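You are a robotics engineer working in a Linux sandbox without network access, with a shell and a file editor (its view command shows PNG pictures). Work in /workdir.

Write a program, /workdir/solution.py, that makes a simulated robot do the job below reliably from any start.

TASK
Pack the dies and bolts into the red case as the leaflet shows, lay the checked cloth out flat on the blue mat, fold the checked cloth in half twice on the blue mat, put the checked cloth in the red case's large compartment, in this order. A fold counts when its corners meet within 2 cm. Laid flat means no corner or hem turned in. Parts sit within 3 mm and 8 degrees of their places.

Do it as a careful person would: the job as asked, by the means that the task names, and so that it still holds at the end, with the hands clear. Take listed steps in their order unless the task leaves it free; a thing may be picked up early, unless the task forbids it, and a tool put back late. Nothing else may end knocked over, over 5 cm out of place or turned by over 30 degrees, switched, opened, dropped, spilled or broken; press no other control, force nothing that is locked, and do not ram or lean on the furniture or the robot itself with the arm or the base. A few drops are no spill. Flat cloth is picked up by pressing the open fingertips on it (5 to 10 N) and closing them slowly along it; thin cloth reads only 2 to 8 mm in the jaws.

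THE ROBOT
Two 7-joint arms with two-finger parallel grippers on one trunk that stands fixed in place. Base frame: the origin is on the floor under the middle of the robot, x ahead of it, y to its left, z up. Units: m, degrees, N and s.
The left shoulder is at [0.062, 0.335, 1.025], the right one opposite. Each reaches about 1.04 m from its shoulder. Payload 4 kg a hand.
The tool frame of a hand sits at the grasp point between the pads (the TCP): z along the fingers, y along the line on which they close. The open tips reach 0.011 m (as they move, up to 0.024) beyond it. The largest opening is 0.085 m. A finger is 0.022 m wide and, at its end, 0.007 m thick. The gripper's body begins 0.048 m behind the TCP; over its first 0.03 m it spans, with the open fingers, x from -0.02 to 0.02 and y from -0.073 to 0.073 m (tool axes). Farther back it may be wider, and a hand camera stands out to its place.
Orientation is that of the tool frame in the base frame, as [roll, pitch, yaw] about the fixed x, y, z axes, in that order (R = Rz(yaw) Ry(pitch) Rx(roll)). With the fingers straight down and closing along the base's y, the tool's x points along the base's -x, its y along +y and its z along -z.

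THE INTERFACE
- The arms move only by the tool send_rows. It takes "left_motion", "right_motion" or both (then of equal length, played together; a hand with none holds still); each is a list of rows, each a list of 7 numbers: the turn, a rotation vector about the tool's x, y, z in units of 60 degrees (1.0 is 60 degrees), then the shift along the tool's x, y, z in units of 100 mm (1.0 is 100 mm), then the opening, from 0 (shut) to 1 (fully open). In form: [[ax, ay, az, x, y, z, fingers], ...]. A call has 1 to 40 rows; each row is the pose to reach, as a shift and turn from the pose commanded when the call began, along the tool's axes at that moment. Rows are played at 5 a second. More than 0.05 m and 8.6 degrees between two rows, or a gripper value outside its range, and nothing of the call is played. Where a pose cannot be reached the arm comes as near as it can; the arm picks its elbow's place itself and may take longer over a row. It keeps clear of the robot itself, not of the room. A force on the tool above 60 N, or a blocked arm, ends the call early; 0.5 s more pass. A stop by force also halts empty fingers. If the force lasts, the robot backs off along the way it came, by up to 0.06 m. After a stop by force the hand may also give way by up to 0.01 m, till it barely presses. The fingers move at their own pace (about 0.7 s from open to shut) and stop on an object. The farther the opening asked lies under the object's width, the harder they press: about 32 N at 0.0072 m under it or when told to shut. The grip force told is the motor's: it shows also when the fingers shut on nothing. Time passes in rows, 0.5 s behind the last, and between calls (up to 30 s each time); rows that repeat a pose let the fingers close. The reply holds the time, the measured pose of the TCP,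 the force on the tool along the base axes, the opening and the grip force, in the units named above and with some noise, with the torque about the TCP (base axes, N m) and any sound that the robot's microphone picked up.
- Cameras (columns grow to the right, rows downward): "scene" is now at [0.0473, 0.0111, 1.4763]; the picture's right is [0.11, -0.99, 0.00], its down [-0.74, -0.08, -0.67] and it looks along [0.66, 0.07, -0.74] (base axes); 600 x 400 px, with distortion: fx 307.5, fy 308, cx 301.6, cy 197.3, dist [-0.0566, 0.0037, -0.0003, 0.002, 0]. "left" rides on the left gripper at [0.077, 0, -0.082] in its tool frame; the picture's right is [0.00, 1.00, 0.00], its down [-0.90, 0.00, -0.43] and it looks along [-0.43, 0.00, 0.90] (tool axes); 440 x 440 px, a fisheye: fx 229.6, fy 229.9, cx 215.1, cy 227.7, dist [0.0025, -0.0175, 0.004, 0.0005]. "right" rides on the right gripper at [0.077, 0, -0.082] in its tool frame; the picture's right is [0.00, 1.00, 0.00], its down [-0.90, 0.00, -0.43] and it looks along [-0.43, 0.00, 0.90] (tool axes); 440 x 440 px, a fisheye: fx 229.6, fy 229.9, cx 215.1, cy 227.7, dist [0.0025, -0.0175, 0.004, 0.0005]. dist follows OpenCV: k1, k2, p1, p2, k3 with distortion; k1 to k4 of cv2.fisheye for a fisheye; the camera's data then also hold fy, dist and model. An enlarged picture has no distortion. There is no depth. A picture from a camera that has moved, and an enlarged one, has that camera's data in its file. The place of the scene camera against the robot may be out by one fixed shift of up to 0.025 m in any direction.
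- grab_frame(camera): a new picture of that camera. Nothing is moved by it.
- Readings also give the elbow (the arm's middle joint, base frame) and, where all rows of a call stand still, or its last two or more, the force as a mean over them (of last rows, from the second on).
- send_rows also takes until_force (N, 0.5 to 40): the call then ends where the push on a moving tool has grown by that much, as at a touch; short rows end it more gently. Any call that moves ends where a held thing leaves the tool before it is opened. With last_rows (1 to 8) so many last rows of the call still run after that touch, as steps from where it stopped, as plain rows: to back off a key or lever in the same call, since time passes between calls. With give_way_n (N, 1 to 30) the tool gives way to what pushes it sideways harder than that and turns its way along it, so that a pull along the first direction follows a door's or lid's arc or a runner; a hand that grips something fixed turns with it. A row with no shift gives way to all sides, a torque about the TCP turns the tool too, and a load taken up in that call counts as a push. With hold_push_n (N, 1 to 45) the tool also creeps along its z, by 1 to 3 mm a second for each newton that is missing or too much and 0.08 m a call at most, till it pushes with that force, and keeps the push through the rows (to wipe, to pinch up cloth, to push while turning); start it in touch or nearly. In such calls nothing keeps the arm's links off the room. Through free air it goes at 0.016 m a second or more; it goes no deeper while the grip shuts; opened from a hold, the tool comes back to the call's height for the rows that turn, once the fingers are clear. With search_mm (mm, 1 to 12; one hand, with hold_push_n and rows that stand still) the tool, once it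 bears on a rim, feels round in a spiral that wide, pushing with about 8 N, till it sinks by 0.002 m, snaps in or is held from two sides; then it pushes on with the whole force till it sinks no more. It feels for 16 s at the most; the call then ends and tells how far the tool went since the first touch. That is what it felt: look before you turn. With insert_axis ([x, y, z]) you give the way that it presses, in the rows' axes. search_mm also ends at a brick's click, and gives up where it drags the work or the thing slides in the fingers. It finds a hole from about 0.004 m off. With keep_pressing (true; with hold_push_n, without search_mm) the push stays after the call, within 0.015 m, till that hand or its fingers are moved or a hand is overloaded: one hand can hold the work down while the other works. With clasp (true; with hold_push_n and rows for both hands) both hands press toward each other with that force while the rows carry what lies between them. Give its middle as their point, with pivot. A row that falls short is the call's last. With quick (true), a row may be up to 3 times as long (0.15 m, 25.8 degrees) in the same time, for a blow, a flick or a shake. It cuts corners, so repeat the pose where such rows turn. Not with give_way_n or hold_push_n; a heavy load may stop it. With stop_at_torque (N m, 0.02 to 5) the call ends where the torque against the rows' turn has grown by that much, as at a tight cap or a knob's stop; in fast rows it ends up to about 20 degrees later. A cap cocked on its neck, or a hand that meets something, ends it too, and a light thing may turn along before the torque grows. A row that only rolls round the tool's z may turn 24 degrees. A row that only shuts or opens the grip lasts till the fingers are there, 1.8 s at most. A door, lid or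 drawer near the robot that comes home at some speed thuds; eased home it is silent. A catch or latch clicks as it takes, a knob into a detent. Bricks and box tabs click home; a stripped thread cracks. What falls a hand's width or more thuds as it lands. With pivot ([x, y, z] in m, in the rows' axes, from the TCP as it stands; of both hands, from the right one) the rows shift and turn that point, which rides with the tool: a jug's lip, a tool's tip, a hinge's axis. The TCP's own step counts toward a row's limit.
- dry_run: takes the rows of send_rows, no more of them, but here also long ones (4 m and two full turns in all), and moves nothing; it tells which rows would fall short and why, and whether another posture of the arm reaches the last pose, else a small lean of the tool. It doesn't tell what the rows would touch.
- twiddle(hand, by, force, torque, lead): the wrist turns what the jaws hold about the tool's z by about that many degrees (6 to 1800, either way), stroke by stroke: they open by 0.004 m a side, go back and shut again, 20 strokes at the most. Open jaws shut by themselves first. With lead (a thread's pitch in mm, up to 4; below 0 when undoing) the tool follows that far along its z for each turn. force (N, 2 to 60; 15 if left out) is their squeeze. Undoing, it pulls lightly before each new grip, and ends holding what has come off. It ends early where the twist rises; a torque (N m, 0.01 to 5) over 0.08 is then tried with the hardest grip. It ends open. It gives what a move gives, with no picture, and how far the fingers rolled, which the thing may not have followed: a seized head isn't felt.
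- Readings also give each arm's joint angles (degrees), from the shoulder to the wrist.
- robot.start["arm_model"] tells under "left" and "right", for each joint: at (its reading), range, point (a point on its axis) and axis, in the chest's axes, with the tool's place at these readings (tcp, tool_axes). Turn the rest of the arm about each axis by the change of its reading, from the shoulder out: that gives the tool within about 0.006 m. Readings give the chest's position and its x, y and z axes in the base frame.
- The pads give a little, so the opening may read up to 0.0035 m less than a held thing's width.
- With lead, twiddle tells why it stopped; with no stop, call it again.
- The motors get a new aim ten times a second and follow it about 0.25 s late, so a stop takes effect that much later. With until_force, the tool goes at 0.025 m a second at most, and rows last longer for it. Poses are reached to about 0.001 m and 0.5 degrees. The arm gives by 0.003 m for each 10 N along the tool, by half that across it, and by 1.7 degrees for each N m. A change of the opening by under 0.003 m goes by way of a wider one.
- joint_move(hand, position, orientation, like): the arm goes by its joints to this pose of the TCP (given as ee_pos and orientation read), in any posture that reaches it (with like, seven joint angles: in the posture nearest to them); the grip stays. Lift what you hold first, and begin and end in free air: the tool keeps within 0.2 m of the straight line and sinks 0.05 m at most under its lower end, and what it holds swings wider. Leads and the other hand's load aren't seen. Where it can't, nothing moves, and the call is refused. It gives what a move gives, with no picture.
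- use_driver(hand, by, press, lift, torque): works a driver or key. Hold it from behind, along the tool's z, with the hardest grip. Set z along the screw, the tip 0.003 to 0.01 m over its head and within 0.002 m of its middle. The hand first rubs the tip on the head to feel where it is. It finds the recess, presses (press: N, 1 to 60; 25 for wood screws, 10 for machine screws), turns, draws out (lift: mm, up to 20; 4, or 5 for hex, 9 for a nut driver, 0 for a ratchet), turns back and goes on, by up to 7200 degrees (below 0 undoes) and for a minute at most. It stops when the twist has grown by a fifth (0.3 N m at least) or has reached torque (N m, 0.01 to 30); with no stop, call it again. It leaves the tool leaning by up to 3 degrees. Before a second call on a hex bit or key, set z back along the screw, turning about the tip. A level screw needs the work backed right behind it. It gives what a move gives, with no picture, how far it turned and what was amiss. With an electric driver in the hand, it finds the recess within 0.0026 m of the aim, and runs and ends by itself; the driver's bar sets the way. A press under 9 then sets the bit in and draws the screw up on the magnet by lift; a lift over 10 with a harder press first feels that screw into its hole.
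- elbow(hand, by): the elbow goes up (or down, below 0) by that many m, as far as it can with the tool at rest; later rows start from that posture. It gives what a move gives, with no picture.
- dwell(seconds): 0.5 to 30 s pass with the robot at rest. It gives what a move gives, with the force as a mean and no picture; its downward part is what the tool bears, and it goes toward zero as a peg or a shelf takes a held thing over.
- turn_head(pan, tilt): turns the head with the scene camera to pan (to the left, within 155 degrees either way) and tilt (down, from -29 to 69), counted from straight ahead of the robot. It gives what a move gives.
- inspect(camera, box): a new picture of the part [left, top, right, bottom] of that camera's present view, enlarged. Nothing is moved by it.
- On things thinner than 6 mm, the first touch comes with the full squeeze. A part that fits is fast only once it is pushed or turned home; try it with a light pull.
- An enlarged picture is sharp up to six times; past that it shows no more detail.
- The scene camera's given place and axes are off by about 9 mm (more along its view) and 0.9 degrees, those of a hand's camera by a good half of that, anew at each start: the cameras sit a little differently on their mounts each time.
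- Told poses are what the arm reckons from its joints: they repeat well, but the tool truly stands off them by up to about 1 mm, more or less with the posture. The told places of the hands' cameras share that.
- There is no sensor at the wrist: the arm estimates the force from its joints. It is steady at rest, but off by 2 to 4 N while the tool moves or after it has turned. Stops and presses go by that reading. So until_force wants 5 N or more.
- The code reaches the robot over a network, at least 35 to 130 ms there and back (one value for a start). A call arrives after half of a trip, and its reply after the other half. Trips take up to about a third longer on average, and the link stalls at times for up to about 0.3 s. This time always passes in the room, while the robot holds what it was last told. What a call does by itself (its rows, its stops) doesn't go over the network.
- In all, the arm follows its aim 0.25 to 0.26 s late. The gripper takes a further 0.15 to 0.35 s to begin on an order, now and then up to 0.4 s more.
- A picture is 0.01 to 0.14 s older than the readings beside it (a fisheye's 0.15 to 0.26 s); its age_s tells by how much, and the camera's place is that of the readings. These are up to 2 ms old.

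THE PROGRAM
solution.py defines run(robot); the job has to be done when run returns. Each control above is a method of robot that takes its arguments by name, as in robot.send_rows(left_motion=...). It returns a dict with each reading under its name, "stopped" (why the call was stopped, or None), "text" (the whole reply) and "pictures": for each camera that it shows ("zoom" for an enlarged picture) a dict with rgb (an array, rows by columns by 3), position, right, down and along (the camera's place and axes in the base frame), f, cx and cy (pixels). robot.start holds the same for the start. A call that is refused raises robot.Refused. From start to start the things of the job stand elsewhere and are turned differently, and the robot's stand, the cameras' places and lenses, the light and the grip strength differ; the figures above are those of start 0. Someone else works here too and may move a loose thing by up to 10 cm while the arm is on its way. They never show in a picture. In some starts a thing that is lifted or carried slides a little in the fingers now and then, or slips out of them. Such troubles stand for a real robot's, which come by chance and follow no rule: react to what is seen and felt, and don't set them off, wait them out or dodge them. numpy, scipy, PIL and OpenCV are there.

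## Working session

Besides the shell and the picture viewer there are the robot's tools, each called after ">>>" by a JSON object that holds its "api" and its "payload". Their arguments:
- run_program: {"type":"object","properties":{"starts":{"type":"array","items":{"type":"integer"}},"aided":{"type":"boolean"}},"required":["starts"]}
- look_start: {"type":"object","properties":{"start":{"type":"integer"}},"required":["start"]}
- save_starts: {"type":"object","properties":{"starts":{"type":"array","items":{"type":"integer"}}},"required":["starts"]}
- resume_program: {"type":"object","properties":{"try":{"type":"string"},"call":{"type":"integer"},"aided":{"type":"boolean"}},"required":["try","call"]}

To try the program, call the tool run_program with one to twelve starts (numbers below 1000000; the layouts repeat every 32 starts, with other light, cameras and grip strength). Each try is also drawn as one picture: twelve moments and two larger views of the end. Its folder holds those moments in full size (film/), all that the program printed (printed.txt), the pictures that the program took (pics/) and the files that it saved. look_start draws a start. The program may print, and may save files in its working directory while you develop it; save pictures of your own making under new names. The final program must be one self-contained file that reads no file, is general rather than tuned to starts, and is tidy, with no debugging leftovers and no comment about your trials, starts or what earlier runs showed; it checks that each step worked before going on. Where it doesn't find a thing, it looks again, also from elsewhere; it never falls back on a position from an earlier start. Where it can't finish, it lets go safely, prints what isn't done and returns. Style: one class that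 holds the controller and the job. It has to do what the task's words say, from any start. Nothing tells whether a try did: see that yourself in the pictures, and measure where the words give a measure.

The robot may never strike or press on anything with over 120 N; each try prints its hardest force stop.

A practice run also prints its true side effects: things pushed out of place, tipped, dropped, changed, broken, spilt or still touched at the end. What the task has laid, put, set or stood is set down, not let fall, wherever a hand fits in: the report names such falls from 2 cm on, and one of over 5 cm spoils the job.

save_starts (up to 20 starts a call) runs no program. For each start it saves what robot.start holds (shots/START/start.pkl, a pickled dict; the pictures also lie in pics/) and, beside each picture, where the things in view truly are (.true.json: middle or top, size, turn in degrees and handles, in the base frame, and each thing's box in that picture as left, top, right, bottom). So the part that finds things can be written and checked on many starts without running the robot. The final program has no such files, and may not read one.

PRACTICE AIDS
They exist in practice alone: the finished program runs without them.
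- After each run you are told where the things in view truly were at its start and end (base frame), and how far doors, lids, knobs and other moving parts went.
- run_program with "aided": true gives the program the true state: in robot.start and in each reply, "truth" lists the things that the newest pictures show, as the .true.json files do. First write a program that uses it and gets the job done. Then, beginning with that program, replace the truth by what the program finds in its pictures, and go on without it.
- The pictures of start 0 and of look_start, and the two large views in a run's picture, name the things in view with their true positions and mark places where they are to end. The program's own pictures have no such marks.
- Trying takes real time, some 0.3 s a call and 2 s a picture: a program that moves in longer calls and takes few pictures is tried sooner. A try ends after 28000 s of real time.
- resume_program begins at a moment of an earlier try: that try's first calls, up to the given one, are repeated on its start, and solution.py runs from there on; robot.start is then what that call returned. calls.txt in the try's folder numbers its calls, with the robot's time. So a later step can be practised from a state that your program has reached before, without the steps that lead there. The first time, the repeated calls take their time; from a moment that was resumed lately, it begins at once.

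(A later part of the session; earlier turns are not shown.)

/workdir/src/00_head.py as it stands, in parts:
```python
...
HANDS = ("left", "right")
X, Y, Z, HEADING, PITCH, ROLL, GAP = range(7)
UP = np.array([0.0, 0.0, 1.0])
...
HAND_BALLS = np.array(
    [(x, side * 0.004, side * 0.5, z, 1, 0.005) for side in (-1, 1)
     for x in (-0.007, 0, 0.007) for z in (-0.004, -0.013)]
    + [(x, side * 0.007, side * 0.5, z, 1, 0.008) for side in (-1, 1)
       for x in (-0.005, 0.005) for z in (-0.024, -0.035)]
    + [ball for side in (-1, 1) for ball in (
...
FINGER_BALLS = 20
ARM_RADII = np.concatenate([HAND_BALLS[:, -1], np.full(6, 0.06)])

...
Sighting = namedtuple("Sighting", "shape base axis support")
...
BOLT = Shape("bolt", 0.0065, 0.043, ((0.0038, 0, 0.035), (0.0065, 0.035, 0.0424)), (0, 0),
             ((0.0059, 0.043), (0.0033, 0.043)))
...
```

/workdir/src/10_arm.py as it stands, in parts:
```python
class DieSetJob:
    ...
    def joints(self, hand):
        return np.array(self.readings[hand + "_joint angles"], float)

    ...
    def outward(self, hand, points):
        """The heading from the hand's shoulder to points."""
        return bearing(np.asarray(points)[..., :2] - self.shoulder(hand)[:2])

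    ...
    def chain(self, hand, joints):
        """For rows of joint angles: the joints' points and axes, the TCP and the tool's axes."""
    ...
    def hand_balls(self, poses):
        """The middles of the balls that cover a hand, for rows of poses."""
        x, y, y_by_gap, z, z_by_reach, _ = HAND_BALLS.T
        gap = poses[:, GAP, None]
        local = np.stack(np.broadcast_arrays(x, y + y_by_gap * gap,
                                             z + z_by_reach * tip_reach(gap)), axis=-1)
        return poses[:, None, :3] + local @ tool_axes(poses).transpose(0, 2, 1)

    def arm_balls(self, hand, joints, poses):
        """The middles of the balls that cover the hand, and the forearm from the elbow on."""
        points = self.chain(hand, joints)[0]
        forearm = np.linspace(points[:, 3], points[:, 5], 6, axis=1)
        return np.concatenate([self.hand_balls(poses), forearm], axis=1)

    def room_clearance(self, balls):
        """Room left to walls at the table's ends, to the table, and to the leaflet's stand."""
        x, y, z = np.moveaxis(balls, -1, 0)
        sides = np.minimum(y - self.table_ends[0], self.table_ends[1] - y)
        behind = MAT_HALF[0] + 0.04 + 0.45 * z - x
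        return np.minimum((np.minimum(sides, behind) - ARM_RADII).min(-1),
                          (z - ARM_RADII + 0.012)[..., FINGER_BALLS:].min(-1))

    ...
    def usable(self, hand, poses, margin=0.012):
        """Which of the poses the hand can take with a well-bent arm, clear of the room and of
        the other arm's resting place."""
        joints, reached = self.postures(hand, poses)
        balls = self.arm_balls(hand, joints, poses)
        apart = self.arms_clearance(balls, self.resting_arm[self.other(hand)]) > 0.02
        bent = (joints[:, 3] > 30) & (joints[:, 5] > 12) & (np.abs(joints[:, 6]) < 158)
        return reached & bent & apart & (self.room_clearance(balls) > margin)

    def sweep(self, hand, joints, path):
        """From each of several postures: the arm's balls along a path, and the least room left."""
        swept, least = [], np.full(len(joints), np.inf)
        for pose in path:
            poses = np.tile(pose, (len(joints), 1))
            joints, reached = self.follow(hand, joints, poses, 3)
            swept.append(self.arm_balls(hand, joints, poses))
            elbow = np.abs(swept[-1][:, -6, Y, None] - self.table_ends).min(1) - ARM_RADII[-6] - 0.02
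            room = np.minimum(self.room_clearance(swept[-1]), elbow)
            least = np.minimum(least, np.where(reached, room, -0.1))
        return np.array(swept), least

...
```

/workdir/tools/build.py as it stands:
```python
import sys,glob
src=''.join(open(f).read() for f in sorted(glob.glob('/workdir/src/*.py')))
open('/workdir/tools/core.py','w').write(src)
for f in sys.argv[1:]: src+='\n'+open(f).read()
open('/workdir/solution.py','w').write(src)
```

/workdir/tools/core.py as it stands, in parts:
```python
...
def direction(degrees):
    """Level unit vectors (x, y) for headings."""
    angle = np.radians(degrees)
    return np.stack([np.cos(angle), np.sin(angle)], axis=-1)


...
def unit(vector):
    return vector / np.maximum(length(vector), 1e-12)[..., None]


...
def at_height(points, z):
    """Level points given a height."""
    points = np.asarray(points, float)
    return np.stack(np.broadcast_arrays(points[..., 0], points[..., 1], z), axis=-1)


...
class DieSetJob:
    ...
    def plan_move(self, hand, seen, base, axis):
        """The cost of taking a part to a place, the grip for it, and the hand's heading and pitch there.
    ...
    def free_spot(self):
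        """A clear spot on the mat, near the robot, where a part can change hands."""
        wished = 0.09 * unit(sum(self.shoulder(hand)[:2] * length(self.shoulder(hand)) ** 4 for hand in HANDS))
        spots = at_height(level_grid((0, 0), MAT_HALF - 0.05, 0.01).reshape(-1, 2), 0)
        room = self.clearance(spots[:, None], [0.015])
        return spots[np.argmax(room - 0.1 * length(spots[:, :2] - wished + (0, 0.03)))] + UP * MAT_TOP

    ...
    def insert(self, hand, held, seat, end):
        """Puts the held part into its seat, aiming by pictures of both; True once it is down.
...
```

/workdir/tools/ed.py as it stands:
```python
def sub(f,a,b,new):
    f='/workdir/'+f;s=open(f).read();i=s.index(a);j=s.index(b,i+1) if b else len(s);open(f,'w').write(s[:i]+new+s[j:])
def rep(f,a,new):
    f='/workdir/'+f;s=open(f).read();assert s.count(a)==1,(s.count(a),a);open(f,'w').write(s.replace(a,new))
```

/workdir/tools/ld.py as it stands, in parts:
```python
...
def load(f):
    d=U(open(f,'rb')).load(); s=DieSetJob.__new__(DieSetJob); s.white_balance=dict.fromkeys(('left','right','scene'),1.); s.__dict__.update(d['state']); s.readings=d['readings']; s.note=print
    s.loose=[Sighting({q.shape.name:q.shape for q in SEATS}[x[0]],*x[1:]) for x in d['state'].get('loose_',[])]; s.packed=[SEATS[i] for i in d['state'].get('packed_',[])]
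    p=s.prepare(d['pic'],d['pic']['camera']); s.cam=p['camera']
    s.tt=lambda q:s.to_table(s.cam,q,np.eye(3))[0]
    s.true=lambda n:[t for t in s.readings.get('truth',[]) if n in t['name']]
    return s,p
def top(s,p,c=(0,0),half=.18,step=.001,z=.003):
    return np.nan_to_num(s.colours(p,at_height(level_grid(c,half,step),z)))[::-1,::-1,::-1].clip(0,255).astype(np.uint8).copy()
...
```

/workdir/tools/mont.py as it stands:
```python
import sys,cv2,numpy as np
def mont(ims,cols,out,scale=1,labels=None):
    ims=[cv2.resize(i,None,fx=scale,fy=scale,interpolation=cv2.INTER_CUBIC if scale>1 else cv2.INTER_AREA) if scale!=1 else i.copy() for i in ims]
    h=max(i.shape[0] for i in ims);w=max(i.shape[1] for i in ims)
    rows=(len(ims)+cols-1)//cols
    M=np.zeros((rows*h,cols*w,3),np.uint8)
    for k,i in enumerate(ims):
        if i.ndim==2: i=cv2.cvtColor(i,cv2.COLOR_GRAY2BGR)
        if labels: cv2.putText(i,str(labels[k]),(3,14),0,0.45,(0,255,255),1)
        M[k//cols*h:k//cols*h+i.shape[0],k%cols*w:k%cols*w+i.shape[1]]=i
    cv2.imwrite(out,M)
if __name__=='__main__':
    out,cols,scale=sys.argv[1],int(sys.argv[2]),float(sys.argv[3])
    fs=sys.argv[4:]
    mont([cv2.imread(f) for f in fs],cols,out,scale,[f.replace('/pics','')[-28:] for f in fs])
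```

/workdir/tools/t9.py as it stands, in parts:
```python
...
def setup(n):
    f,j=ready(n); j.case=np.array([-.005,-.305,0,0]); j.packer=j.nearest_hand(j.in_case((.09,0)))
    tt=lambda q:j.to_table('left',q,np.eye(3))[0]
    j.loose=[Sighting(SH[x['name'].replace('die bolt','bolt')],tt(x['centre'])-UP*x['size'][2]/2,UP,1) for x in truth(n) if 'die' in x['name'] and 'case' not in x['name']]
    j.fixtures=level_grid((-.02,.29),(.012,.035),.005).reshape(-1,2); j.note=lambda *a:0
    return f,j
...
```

View /workdir/view/a.png

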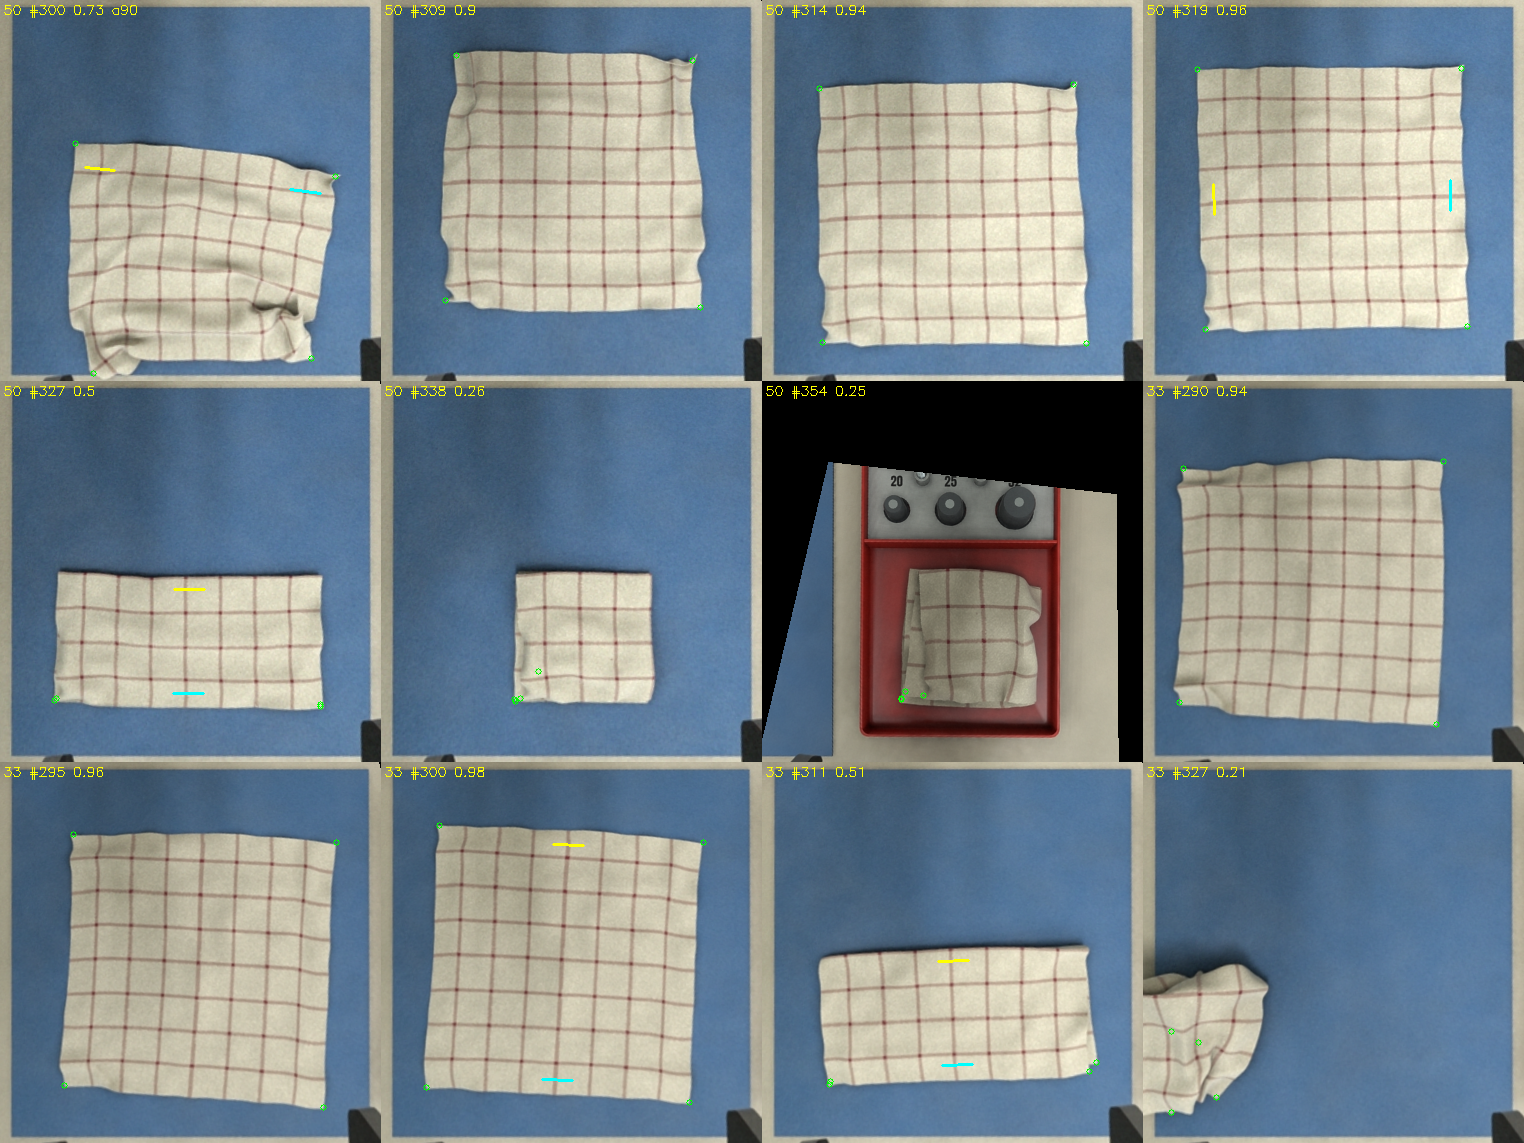

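```bash
cd /workdir/tools && cat fake.py t9.py t2.py t1.py ps.py; grep -a "MOVE\|TRUE\|CLOSE" ../runs/030_start48/log.txt | tail -14 | cut -c1-250
```

```text
"""kinematics-only stand-in for the robot, to check plans offline"""
from common import *
from core import *
import time
np.set_printoptions(precision=4,suppress=True,linewidth=200)
class Fake:
    class Refused(Exception): pass
    def __init__(s,n):
        s.start=start(n); s.k=DieSetJob(s); s.r=dict(s.start); s.n=n
        m=[t for t in truth(n) if t['name']=='blue mat'][0]
        s.true=np.array([*m['top'][:2],.74,m['yaw']+90])
        for f in s.k.frame.values(): f[:]=s.true
        s.k.table_ends=[-9,.443]; s.k.readings=s.r; s.worst=1;s.worst2=1; s.t=0; s.swings=0; s.short=0
    def setq(s,h,q,gap=None):
        k=s.k;_,_,p,A=k.chain(h,q[None]);T=Rotation.from_euler('z',s.true[3],degrees=True).as_matrix()
        s.r[h+'_joint angles']=q.tolist();s.r[h+'_ee_pos']=(T@p[0]+s.true[:3]).tolist();s.r[h+'_orientation']=Rotation.from_matrix(T@A[0]).as_euler('xyz',degrees=True).tolist()
        if gap is not None:k.gap[h]=gap;s.r[h+'_gripper_width']=max(gap,.002)
        b=k.arm_balls(h,q[None],k.pose(h)[None]);o=k.other(h)
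        s.worst=min(s.worst,k.room_clearance(b)[0]);s.worst2=min(s.worst2,k.arms_clearance(b,k.arm_balls(o,k.joints(o)[None],k.pose(o)[None]))[0])
    def joint_move(s,hand,position,orientation,like):
        s.t+=np.abs(s.k.joints(hand)-like).max()/20+.8;s.swings+=1
        for q in np.linspace(s.k.joints(hand),like,20): s.setq(hand,q)
        return dict(s.r,stopped=None,text="")
    def send_rows(s,left_motion=None,right_motion=None,**kw):
        M={h:np.array(m) for h,m in(('left',left_motion),('right',right_motion)) if m}
        P={h:s.k.pose(h) for h in M};s.t+=.6
        for h,m in M.items():
            mm=np.vstack([np.zeros(7),m]);R=Rotation.from_rotvec(mm[:,:3]*60,degrees=True)
            lim=3 if kw.get('quick') else 1
            assert length(np.diff(mm[:,3:6],axis=0)).max()<=.5*lim and np.degrees((R[:-1].inv()*R[1:]).magnitude()).max()<=8.6*lim
        for i in range(len(next(iter(M.values())))):
            dt=.2
            for h,m in M.items():
                A=tool_axes(P[h]);e=Rotation.from_matrix(A@Rotation.from_rotvec(m[i,:3]*60,degrees=True).as_matrix()).as_euler('xyz',degrees=True)
                q,ok=s.k.follow(h,s.k.joints(h)[None],np.array([[*(P[h][:3]+A@m[i,3:6]*.1),e[2],-e[1],e[0]-180,0]]),5)
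                s.short+=not ok[0]
                dt=max(dt,np.abs(q[0]-s.k.joints(h)).max()/35);s.setq(h,q[0],m[i,6]*OPEN)
            s.t+=dt
        return dict(s.r,stopped=None,text="")
    def grab_frame(s,camera): return dict(pictures=s.start['pictures'])
if __name__=='__main__':
  for n in range(32):
    f=Fake(n);j=DieSetJob(f);t=time.time()
    P=list(j.first_pictures.values());ok=j.find_mat(P);j.find_table_ends(P);e=j.frame['left']-f.true;ends=np.array(j.table_ends)
    def cal(h,v): j.frame[h]=f.true.copy()
    j.calibrate=cal;ft=j.find_table_ends;j.find_table_ends=lambda p:ft(p) if len(p)==3 else 0
    vp=j.viewpoint
    def vv(*a):
        p=vp(*a)
        if n in(0,1,3):print('   ',a[0],p)
        return p
    j.viewpoint=vv
    j.find_workplace()
    print(n,ok,e,ends,'room %.3f arms %.3f t %.0f swings %d short %d cpu %.1f'%(f.worst,f.worst2,f.t,f.swings,f.short,time.time()-t),[j.rest[h][[0,1,3]] for h in HANDS] if n in(0,1,3,5,24) else '')
from t1 import *
import sys
SH={q.shape.name:q.shape for q in SEATS}
def setup(n):
    f,j=ready(n); j.case=np.array([-.005,-.305,0,0]); j.packer=j.nearest_hand(j.in_case((.09,0)))
    tt=lambda q:j.to_table('left',q,np.eye(3))[0]
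    j.loose=[Sighting(SH[x['name'].replace('die bolt','bolt')],tt(x['centre'])-UP*x['size'][2]/2,UP,1) for x in truth(n) if 'die' in x['name'] and 'case' not in x['name']]
    j.fixtures=level_grid((-.02,.29),(.012,.035),.005).reshape(-1,2); j.note=lambda *a:0
    return f,j
if __name__=='__main__':
  for n in map(int,sys.argv[1:]):
    f,j=setup(n); t=time.time(); o=[]
    for seat in SEATS:
        for k in range(3):
            seen=j.find_part(seat.shape); j.loose=[x for x in j.loose if x is not seen]
            try: h,g,e,b,fin=j.choose_move(seen,seat)
            except RuntimeError as ex: o.append('FAIL%s'%seen.base.round(2)); break
            cl=lambda p:1000*j.clearance(j.hand_balls(p[None]),HAND_BALLS[:,-1])[0]
            o.append('%s%d,%d>%d(%d,%d)'%(h[0],g[PITCH],g[HEADING],e[HEADING],cl(g),cl(e)))
            if fin: break
            j.loose.append(seen._replace(base=b))
        j.packed.append(seat); o.append('|')
    print(n,*o,round(time.time()-t),flush=True)
from t1 import *
import sys
def synth(j,c,size,ang=0):
    g=level_grid((0,0),MAP_HALF,MAP_STEP); m=(np.abs(turned(g-c,-ang))<np.divide(size,2)).all(-1)
    rgb=np.where(m[...,None],np.float32([180,175,155]),np.float32(MAT_COLOUR)); col=j.colours; j.colours=lambda *a:rgb
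    r=j.cloth_in(None); j.colours=col; return r
for n in map(int,sys.argv[1:]):
    f,j=ready(n);t=time.time(); j.case=np.array([-.005,-.305,0,0]); j.packer=j.nearest_hand(j.in_case((.09,0)))
    def rep(w):
        print(n,w,'room %.3f arms %.3f t %.0f swings %d short %d cpu %.1f'%(f.worst,f.worst2,f.t,f.swings,f.short,time.time()-t),flush=True); f.worst=f.worst2=1
    S=CLOTH_SIDE; Q=[]
    def look():
        h=j.near_hand; j.take_turn(h,j.viewpoint(h,np.zeros(2),.17,.36,-j.outward(h,np.zeros(2)))); return Q.pop(0)
    j.look_at_cloth=look; j.is_stowed=lambda:True
    rep('start'); j.trail_out(np.array([.14,.28])); rep('trail')
    Q.append(synth(j,(0,0),(.2,.2),30)); j.spread_once(look(),.03); rep('spread')
    Q.append(synth(j,(0,.02),(S,S),5)); j.smooth(look()); rep('smooth')
    Q+=[synth(j,(0,.02),(S,S),5),synth(j,(-.068,0),(S/2,S),1),synth(j,(-.068,0),(S/2,S/2),1)]; c=j.fold_twice(look()); rep('fold')
    j.stow_cloth(c); rep('stow'); j.retreat(); rep('end')
from fake import *
def ready(n):
    f=Fake(n);j=DieSetJob(f)
    def cal(h,v): j.frame[h]=f.true.copy()
    j.calibrate=cal;j.find_table_ends=lambda p:0;j.table_ends=[-np.inf,.435];j.note=print;j.peek=lambda:0
    j.find_workplace();return f,j
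if __name__=='__main__':
    f,j=ready(0);t=time.time()
    def rep(): print('room %.3f arms %.3f t %.0f swings %d short %d cpu %.1f'%(f.worst,f.worst2,f.t,f.swings,f.short,time.time()-t))
    h='left'
    for c,turn,sl in(((-.05,.31),0,10),((-.05,.1),0,10),((-.05,.31),45,35),((.14,.28),0,10)):
        c=np.array(c);j.take_turn(h,j.viewpoint(h,c,.15,.3,turn,sl));print(j.pose(h));rep()
    j.pinch({h:j.pinch_choices(h,np.array([.06,.3,0]),0)[0][0]});j.trail(h,-135);rep()
    j.travel({h: j.viewpoint(h, np.zeros(2), 0.17, 0.36), 'right': j.rest['right']});print(j.pose(h));rep()
    cost,poses,pair=j.plan_pair([Tip(np.array([.13,.13]),-135,90,1),Tip(np.array([-.13,-.13]),45,90,1)],90);print(cost,poses)
    j.pinch(poses);rep();j.lay_out(pair,90);rep()
# compact parts log: ps.py RUNPREFIX ; uneventful moves are shown as one letter
import sys,re,glob
N=r'-?\d*\.?\d+(?:e-?\d+)?'
for d in sorted(glob.glob(f'/workdir/runs/{sys.argv[1]}*'),key=lambda d:int(d.split('start')[1])):
    o=[];cur=[];odd=False;last=''
    def flush():
        global cur,odd
        if cur: o.append(' '.join(cur)+';' if odd else cur[0].split(':')[1][:2])
        cur=[];odd=False
    for l in open(d+'/log.txt'):
        m=re.match(r'\[(\d+) (\d+)s \d+r\] (\S*)(.*)',l)
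        if not m: continue
        n,t,k,r=m.groups(); v=[float(x) for x in re.findall(N,r)]
        if k=='CLOTH': break
        last=t
        if k=='MOVE':
            flush(); w=r.split(); nm='bo' if w[0]=='bolt' else w[0][0]+w[1][1].upper()
            cur=[f"#{n}:{nm}{'L' if 'left' in r else 'R'}p{v[5]:.0f}>{v[12]:.0f}c{v[0]:.0f}"+('' if 'True' in r else '~mat')]; odd='True' not in r
        elif k=='CLOSE':
            s=v[6:]; cur.append('C%.0f'%(100*s[0])+('/%.0f'%(100*max(s)) if len(s)>1 else '')); odd|=max(s)>s[0]+.03 or s[0]<.4
        elif k=='HOLD': cur.append('H%.0f(%.0f,%.0f,%.0fd)'%(100*v[6],v[0]*1000,v[2]*1000,v[4])); odd|=v[6]<.35 or abs(v[4])>4
        elif k=='SEAT': cur.append('S%.0f'%(100*v[4])); odd|=v[4]<.35
        elif k=='LOWER': cur.append('L%.0f'%(1000*v[2])); odd|=v[2]>.004
        elif k=='FELT': cur.append('F%.1f,%.1f,%.0f'%tuple(1000*x for x in v)); odd=True
        elif k=='SEATED':
            if cur: cur.append('Z%.0f,%.0f'%(100*v[3],1000*v[2])); odd|=v[3]<.4
        elif k=='CASE':
            if cur: odd=True
            flush(); o.append('CASE%.0f'%(100*v[4]))
        elif k=='SURVEY': flush(); o.append('sv%d'%r.count(';'))
        elif k=='TROUBLE': odd=True; flush(); o.append('<<'+r.strip()[:28]+'>>')
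        elif 'left the tool' in r: cur.append(f'SLIP#{n}'); odd=True
        elif 'out of reach' in r: cur.append(f'OOR#{n}'); odd=True
        elif 'stopped' in r and 'as much as was asked' not in r: cur.append(f'STOP#{n}'); odd=True
        elif "'until_force': 12" in r and 'stopped' in r: cur.append(f'BUMP#{n}'); odd=True
    flush(); print(d.split('start')[1]+':',*o,f'[{last}s]')
[233 473s 900r] MOVE bolt 211 left [ -0.0604  -0.0676   0.0283 -30.9385  18.       0.       0.029 ] [ -0.0604  -0.0675   0.0284 -30.9385  18.1796   0.       0.018 ] [-0.093 -0.048  0.006] False
[235 478s 909r] CLOSE bolt [-0.0925 -0.049   0.006 ] [ 0.8457 -0.5255  0.0929] [0.47, 0.12]
[243 491s 936r] TRUE [([0.086, -0.325, 0.025], 0), ([-0.076, -0.057, 0.007], 85)]
[243 491s 939r] MOVE bolt 211 left [ -0.0604  -0.0675   0.0283 -30.9385  18.       0.       0.029 ] [ -0.0604  -0.0675   0.0283 -30.9385  17.998    0.       0.018 ] [-0.093 -0.048  0.006] False
[245 497s 950r] CLOSE bolt [-0.0928 -0.0473  0.006 ] [ 0.833  -0.5449  0.096 ] [0.48]
[253 510s 979r] TRUE [([0.086, -0.325, 0.025], 0), ([-0.076, -0.058, 0.007], 85)]
[253 510s 983r] MOVE bolt 216 left [ -0.062   -0.0666   0.0284 -30.9385  24.       0.       0.029 ] [ -0.0619  -0.0666   0.0283 -30.9385  23.7901   0.       0.018 ] [-0.093 -0.048  0.006] False
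[255 515s 990r] CLOSE bolt [-0.0936 -0.0488  0.006 ] [ 0.8537 -0.5112  0.0996] [0.46, 0.11]
[263 529s 1017r] TRUE [([0.086, -0.325, 0.025], 0), ([-0.076, -0.058, 0.007], 85)]
[263 529s 1021r] MOVE bolt 220 right [ -0.062   -0.0666   0.0284 -30.9385  24.       0.       0.029 ] [ -0.0619  -0.0666   0.0283 -30.9385  23.7998   0.       0.018 ] [-0.093 -0.048  0.006] False
[265 536s 1034r] CLOSE bolt [-0.093  -0.0494  0.006 ] [ 0.8528 -0.5126  0.0995] [0.49]
[273 550s 1059r] TRUE [([0.086, -0.325, 0.025], 0), ([-0.076, -0.057, 0.007], 85)]
[273 550s 1063r] MOVE bolt 231 right [ -0.0604  -0.0675   0.0283 -30.9385  18.       0.       0.029 ] [ -0.0604  -0.0675   0.0283 -30.9385  17.9999   0.       0.018 ] [-0.093 -0.048  0.006] False
[275 556s 1074r] CLOSE bolt [-0.0927 -0.0472  0.006 ] [ 0.8413 -0.5319  0.096 ] [0.5]
```

```bash
cd /workdir/tools && cat > /tmp/e1.py <<'E'
import sys; sys.path.insert(0,'/workdir/tools')
from ed import *
rep('src/00_head.py','ARM_RADII = np.concatenate([HAND_BALLS[:, -1], np.full(6, 0.06)])','ARM_RADII = np.concatenate([HAND_BALLS[:, -1], np.full(11, 0.06)])\nELBOW_BALL = -6')
rep('src/10_arm.py','''        """The middles of the balls that cover the hand, and the forearm from the elbow on."""
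        points = self.chain(hand, joints)[0]
        forearm = np.linspace(points[:, 3], points[:, 5], 6, axis=1)
        return np.concatenate([self.hand_balls(poses), forearm], axis=1)''','''        """The middles of the balls that cover the hand, the upper arm and the forearm."""
        points = self.chain(hand, joints)[0]
        upper_arm = np.linspace(points[:, 1], points[:, 3], 5, endpoint=False, axis=1)
        forearm = np.linspace(points[:, 3], points[:, 5], 6, axis=1)
        return np.concatenate([self.hand_balls(poses), upper_arm, forearm], axis=1)''')
rep('src/10_arm.py','''            elbow = np.abs(swept[-1][:, -6, Y, None] - self.table_ends).min(1) - ARM_RADII[-6] - 0.02
            room = np.minimum(self.room_clearance(swept[-1]), elbow)''','''            elbow = np.abs(swept[-1][:, ELBOW_BALL, Y, None] - self.table_ends).min(1)
            room = np.minimum(self.room_clearance(swept[-1]), elbow - ARM_RADII[ELBOW_BALL] - 0.02)''')
rep('src/10_arm.py','''        bent = (joints[:, 3] > 30) & (joints[:, 5] > 12) & (np.abs(joints[:, 6]) < 158)
        return reached & bent & apart''','''        bent = (joints[:, 3] > 30) & (joints[:, 5] > 12)
        unwound = (np.abs(joints[:, 4]) < 100) & (np.abs(joints[:, 6]) < 158)
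        return reached & bent & unwound & apart''')
E
python3 /tmp/e1.py; cd /workdir; python3 tools/build.py; cd tools; cat > t18.py <<'E'
from t9 import *
for n in map(int,sys.argv[1:]):
    f,j=setup(n); j.loose=[]; sp=j.free_spot(); o=[]
    for a in range(0,360,30):
        ax=unit(at_height(direction(a),.093)); seen=Sighting(BOLT,sp+UP*.0038,ax,1)
        o.append('%d:'%a+'/'.join('%.0f'%c+(' %d>%d'%(g[PITCH],e[PITCH]) if np.isfinite(c) else '') for c,g,e in (j.plan_move(h,seen,sp,UP) for h in HANDS)))
    print(n,sp,[round(j.outward(h,sp)) for h in HANDS],*o,sep='  ')
E
python3 t18.py 16 1 3 24
```

```text
16  [-0.093 -0.048  0.002]  [-30, 33]  0:inf/inf  30:inf/inf  60:56 -42>42/inf  90:56 54>-30/inf  120:62 -36>48/55 -36>48  150:inf/56 60>-24  180:62 -36>48/61 -36>48  210:56 54>-30/inf  240:56 -36>48/62 -36>48  270:inf/56 60>-24  300:inf/56 -30>54  330:inf/inf
1  [-0.083 -0.058  0.002]  [-36, 16]  0:53 -42>42/inf  30:54 42>-42/inf  60:51 42>-42/inf  90:62 -42>42/inf  120:inf/inf  150:inf/57 -42>42  180:67 -18>66/57 42>-42  210:61 -42>42/57 42>-42  240:53 42>-42/60 42>-42  270:55 42>-42/inf  300:54 -30>54/inf  330:51 -42>42/inf
3  [-0.093 -0.008  0.002]  [-16, 37]  0:inf/53 -42>42  30:inf/51 -42>42  60:inf/52 -42>42  90:inf/55 -42>42  120:57 -42>42/53 42>-42  150:57 42>-42/61 -42>42  180:57 42>-42/67 -18>66  210:57 -42>42/inf  240:inf/inf  270:inf/64 -36>48  300:inf/51 42>-42  330:inf/54 42>-42
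24  [-0.083 -0.068  0.002]  [-24, 38]  0:inf/inf  30:54 -18>66/inf  60:55 -42>42/inf  90:55 60>-24/inf  120:54 42>-42/inf  150:inf/56 -42>42  180:62 -30>54/57 42>-42  210:54 60>-24/inf  240:56 -30>54/63 -30>54  270:53 -30>54/58 42>-42  300:inf/56 -30>54  330:inf/inf
```

```bash
cd /workdir/tools && cat v.py t14.py; grep -a "inspect\|SURVEY" ../runs/030_start42/log.txt | head -8 | cut -c1-100; cat > t19.py <<'E'
from ld import *
ims=[];lab=[]
for r in (42,62,46,50,33,48):
    d=f'/workdir/runs/030_start{r}'
    n=[int(l.split()[0][1:]) for l in open(d+'/log.txt') if ' inspect' in l][2:4]
    for k in n:
        s,p=load(f'{d}/p{k:03d}.pkl'); ims.append(top(s,p,(0.03,.25),.19,.00105,.012)); lab.append(f'{r} #{k}')
mont(ims,4,'/workdir/view/a.png',1,lab)
E
python3 t19.py
```

```text
# v.py cols size run_start:idx,idx ... raw pictures
import sys; from ld import *
ims=[];lab=[]
cols=int(sys.argv[1]); size=int(sys.argv[2])
for a in sys.argv[3:]:
    r,_,ix=a.partition(':'); d=glob.glob(f'/workdir/runs/{r.split("_")[0]}_start{r.split("_")[1]}')[0]
    fs=[f for f in sorted(glob.glob(d+'/p*.pkl')) if int(f[-7:-4])>=int(ix[:-1])] if ix.endswith('+') else [f'{d}/p{int(i):03d}.pkl' for i in ix.split(',')]
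    for f in fs:
        s,p=load(f); im=bgr(p); k=size/max(im.shape); im=cv2.resize(im,None,fx=k,fy=k,interpolation=cv2.INTER_AREA)
        ims.append(im); lab.append(r+' '+f[-7:-4]+' '+'x'.join(map(str,p['rgb'].shape[1::-1])))
mont(ims,cols,'/workdir/view/a.png',1,lab)
from ld import *
import time
SH={q.name:q for q in SHAPES}
def first_survey(d):
    L=open(d+'/log.txt').read().splitlines(); i=[k for k,l in enumerate(L) if '] SURVEY' in l][0]
    ns=[int(l.split()[0][1:]) for l in L[:i] if ' inspect ' in l][-4:]
    SP=[load(f'{d}/p{n:03d}.pkl') for n in ns]; s=SP[-1][0]; s.mirages=[]; s.packed=[]; s.loose=[]
    T=[(SH[t['name'].replace('die bolt','bolt')],s.tt(t['centre']),t['tilt']) for t in pickle.load(open(d+'/start.pkl','rb'))['truth'] if 'die' in t['name'] and 'case' not in t['name']]
    return s,[p for _,p in SP],T
if __name__=='__main__':
  ims=[];lab=[]
  for d in sorted(sum((glob.glob(f'/workdir/runs/{r}*') for r in sys.argv[1:]),[])):
    s,P,T=first_survey(d); half=np.array([.17,.15]); t0=time.time()
    g=np.unique(np.vstack([level_grid(q,half,.002).reshape(-1,2) for q in SEARCH_SPOTS[:2]]).round(3),axis=0)
    s.add_parts(P,g,[(q,UP) for q in SHAPES]); o=[]
    for sh,c,tilt in T:
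        m=[x for x in s.loose if length(x.base[:2]-c[:2])<.008]
        o.append(('%.0f'%(100*m[0].support)+('' if m[0].shape==sh else '!'+m[0].shape.name)) if m else f'MISS({sh.name},{c[:2].round(2)},{tilt})')
        if not m or m[0].shape!=sh:
            V=[p for p in P if s.in_sight(p,c)][:2]; ims.append(np.hstack([top(s,p,c[:2],.03,.0005,c[2]) for p in V])); lab.append(d[-2:]+' '+sh.name+str(s.steel_at(P,c+UP*(sh.height/2-.003))))
    for x in s.loose:
        if min(length(x.base[:2]-c[:2]) for _,c,_ in T)>=.008:
            o.append(f'FALSE({x.shape.name},{x.base[:2].round(2)},{x.support:.2f})'); V=[p for p in P if s.in_sight(p,x.base)][:2]; ims.append(np.hstack([top(s,p,x.base[:2],.03,.0005,.02) for p in V])); lab.append(d[-2:]+' FALSE '+x.shape.name)
    print(d[-2:],*o,'%.0fs'%(time.time()-t0))
  if ims: mont(ims,5,'/workdir/view/a.png',1,lab)
[20 50s 69r]   inspect {'camera': 'right', 'box': [127, 81, 301, 253]}
[22 53s 72r]   inspect {'camera': 'right', 'box': [133, 88, 307, 249]}
[24 57s 83r]   inspect {'camera': 'left', 'box': [107, 40, 328, 281]}
[26 60s 87r]   inspect {'camera': 'left', 'box': [100, 55, 331, 289]}
[28 62s 90r]   inspect {'camera': 'left', 'box': [85, 27, 348, 302]}
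[30 64s 93r]   inspect {'camera': 'left', 'box': [97, 46, 360, 314]}
[30 64s 124r] SURVEY large socket die [-0.173  0.339 -0.   ]  0.73; medium socket die [-0.011  0.221
[32 75s 135r]   inspect {'camera': 'left', 'box': [109, 41, 330, 281]}
```

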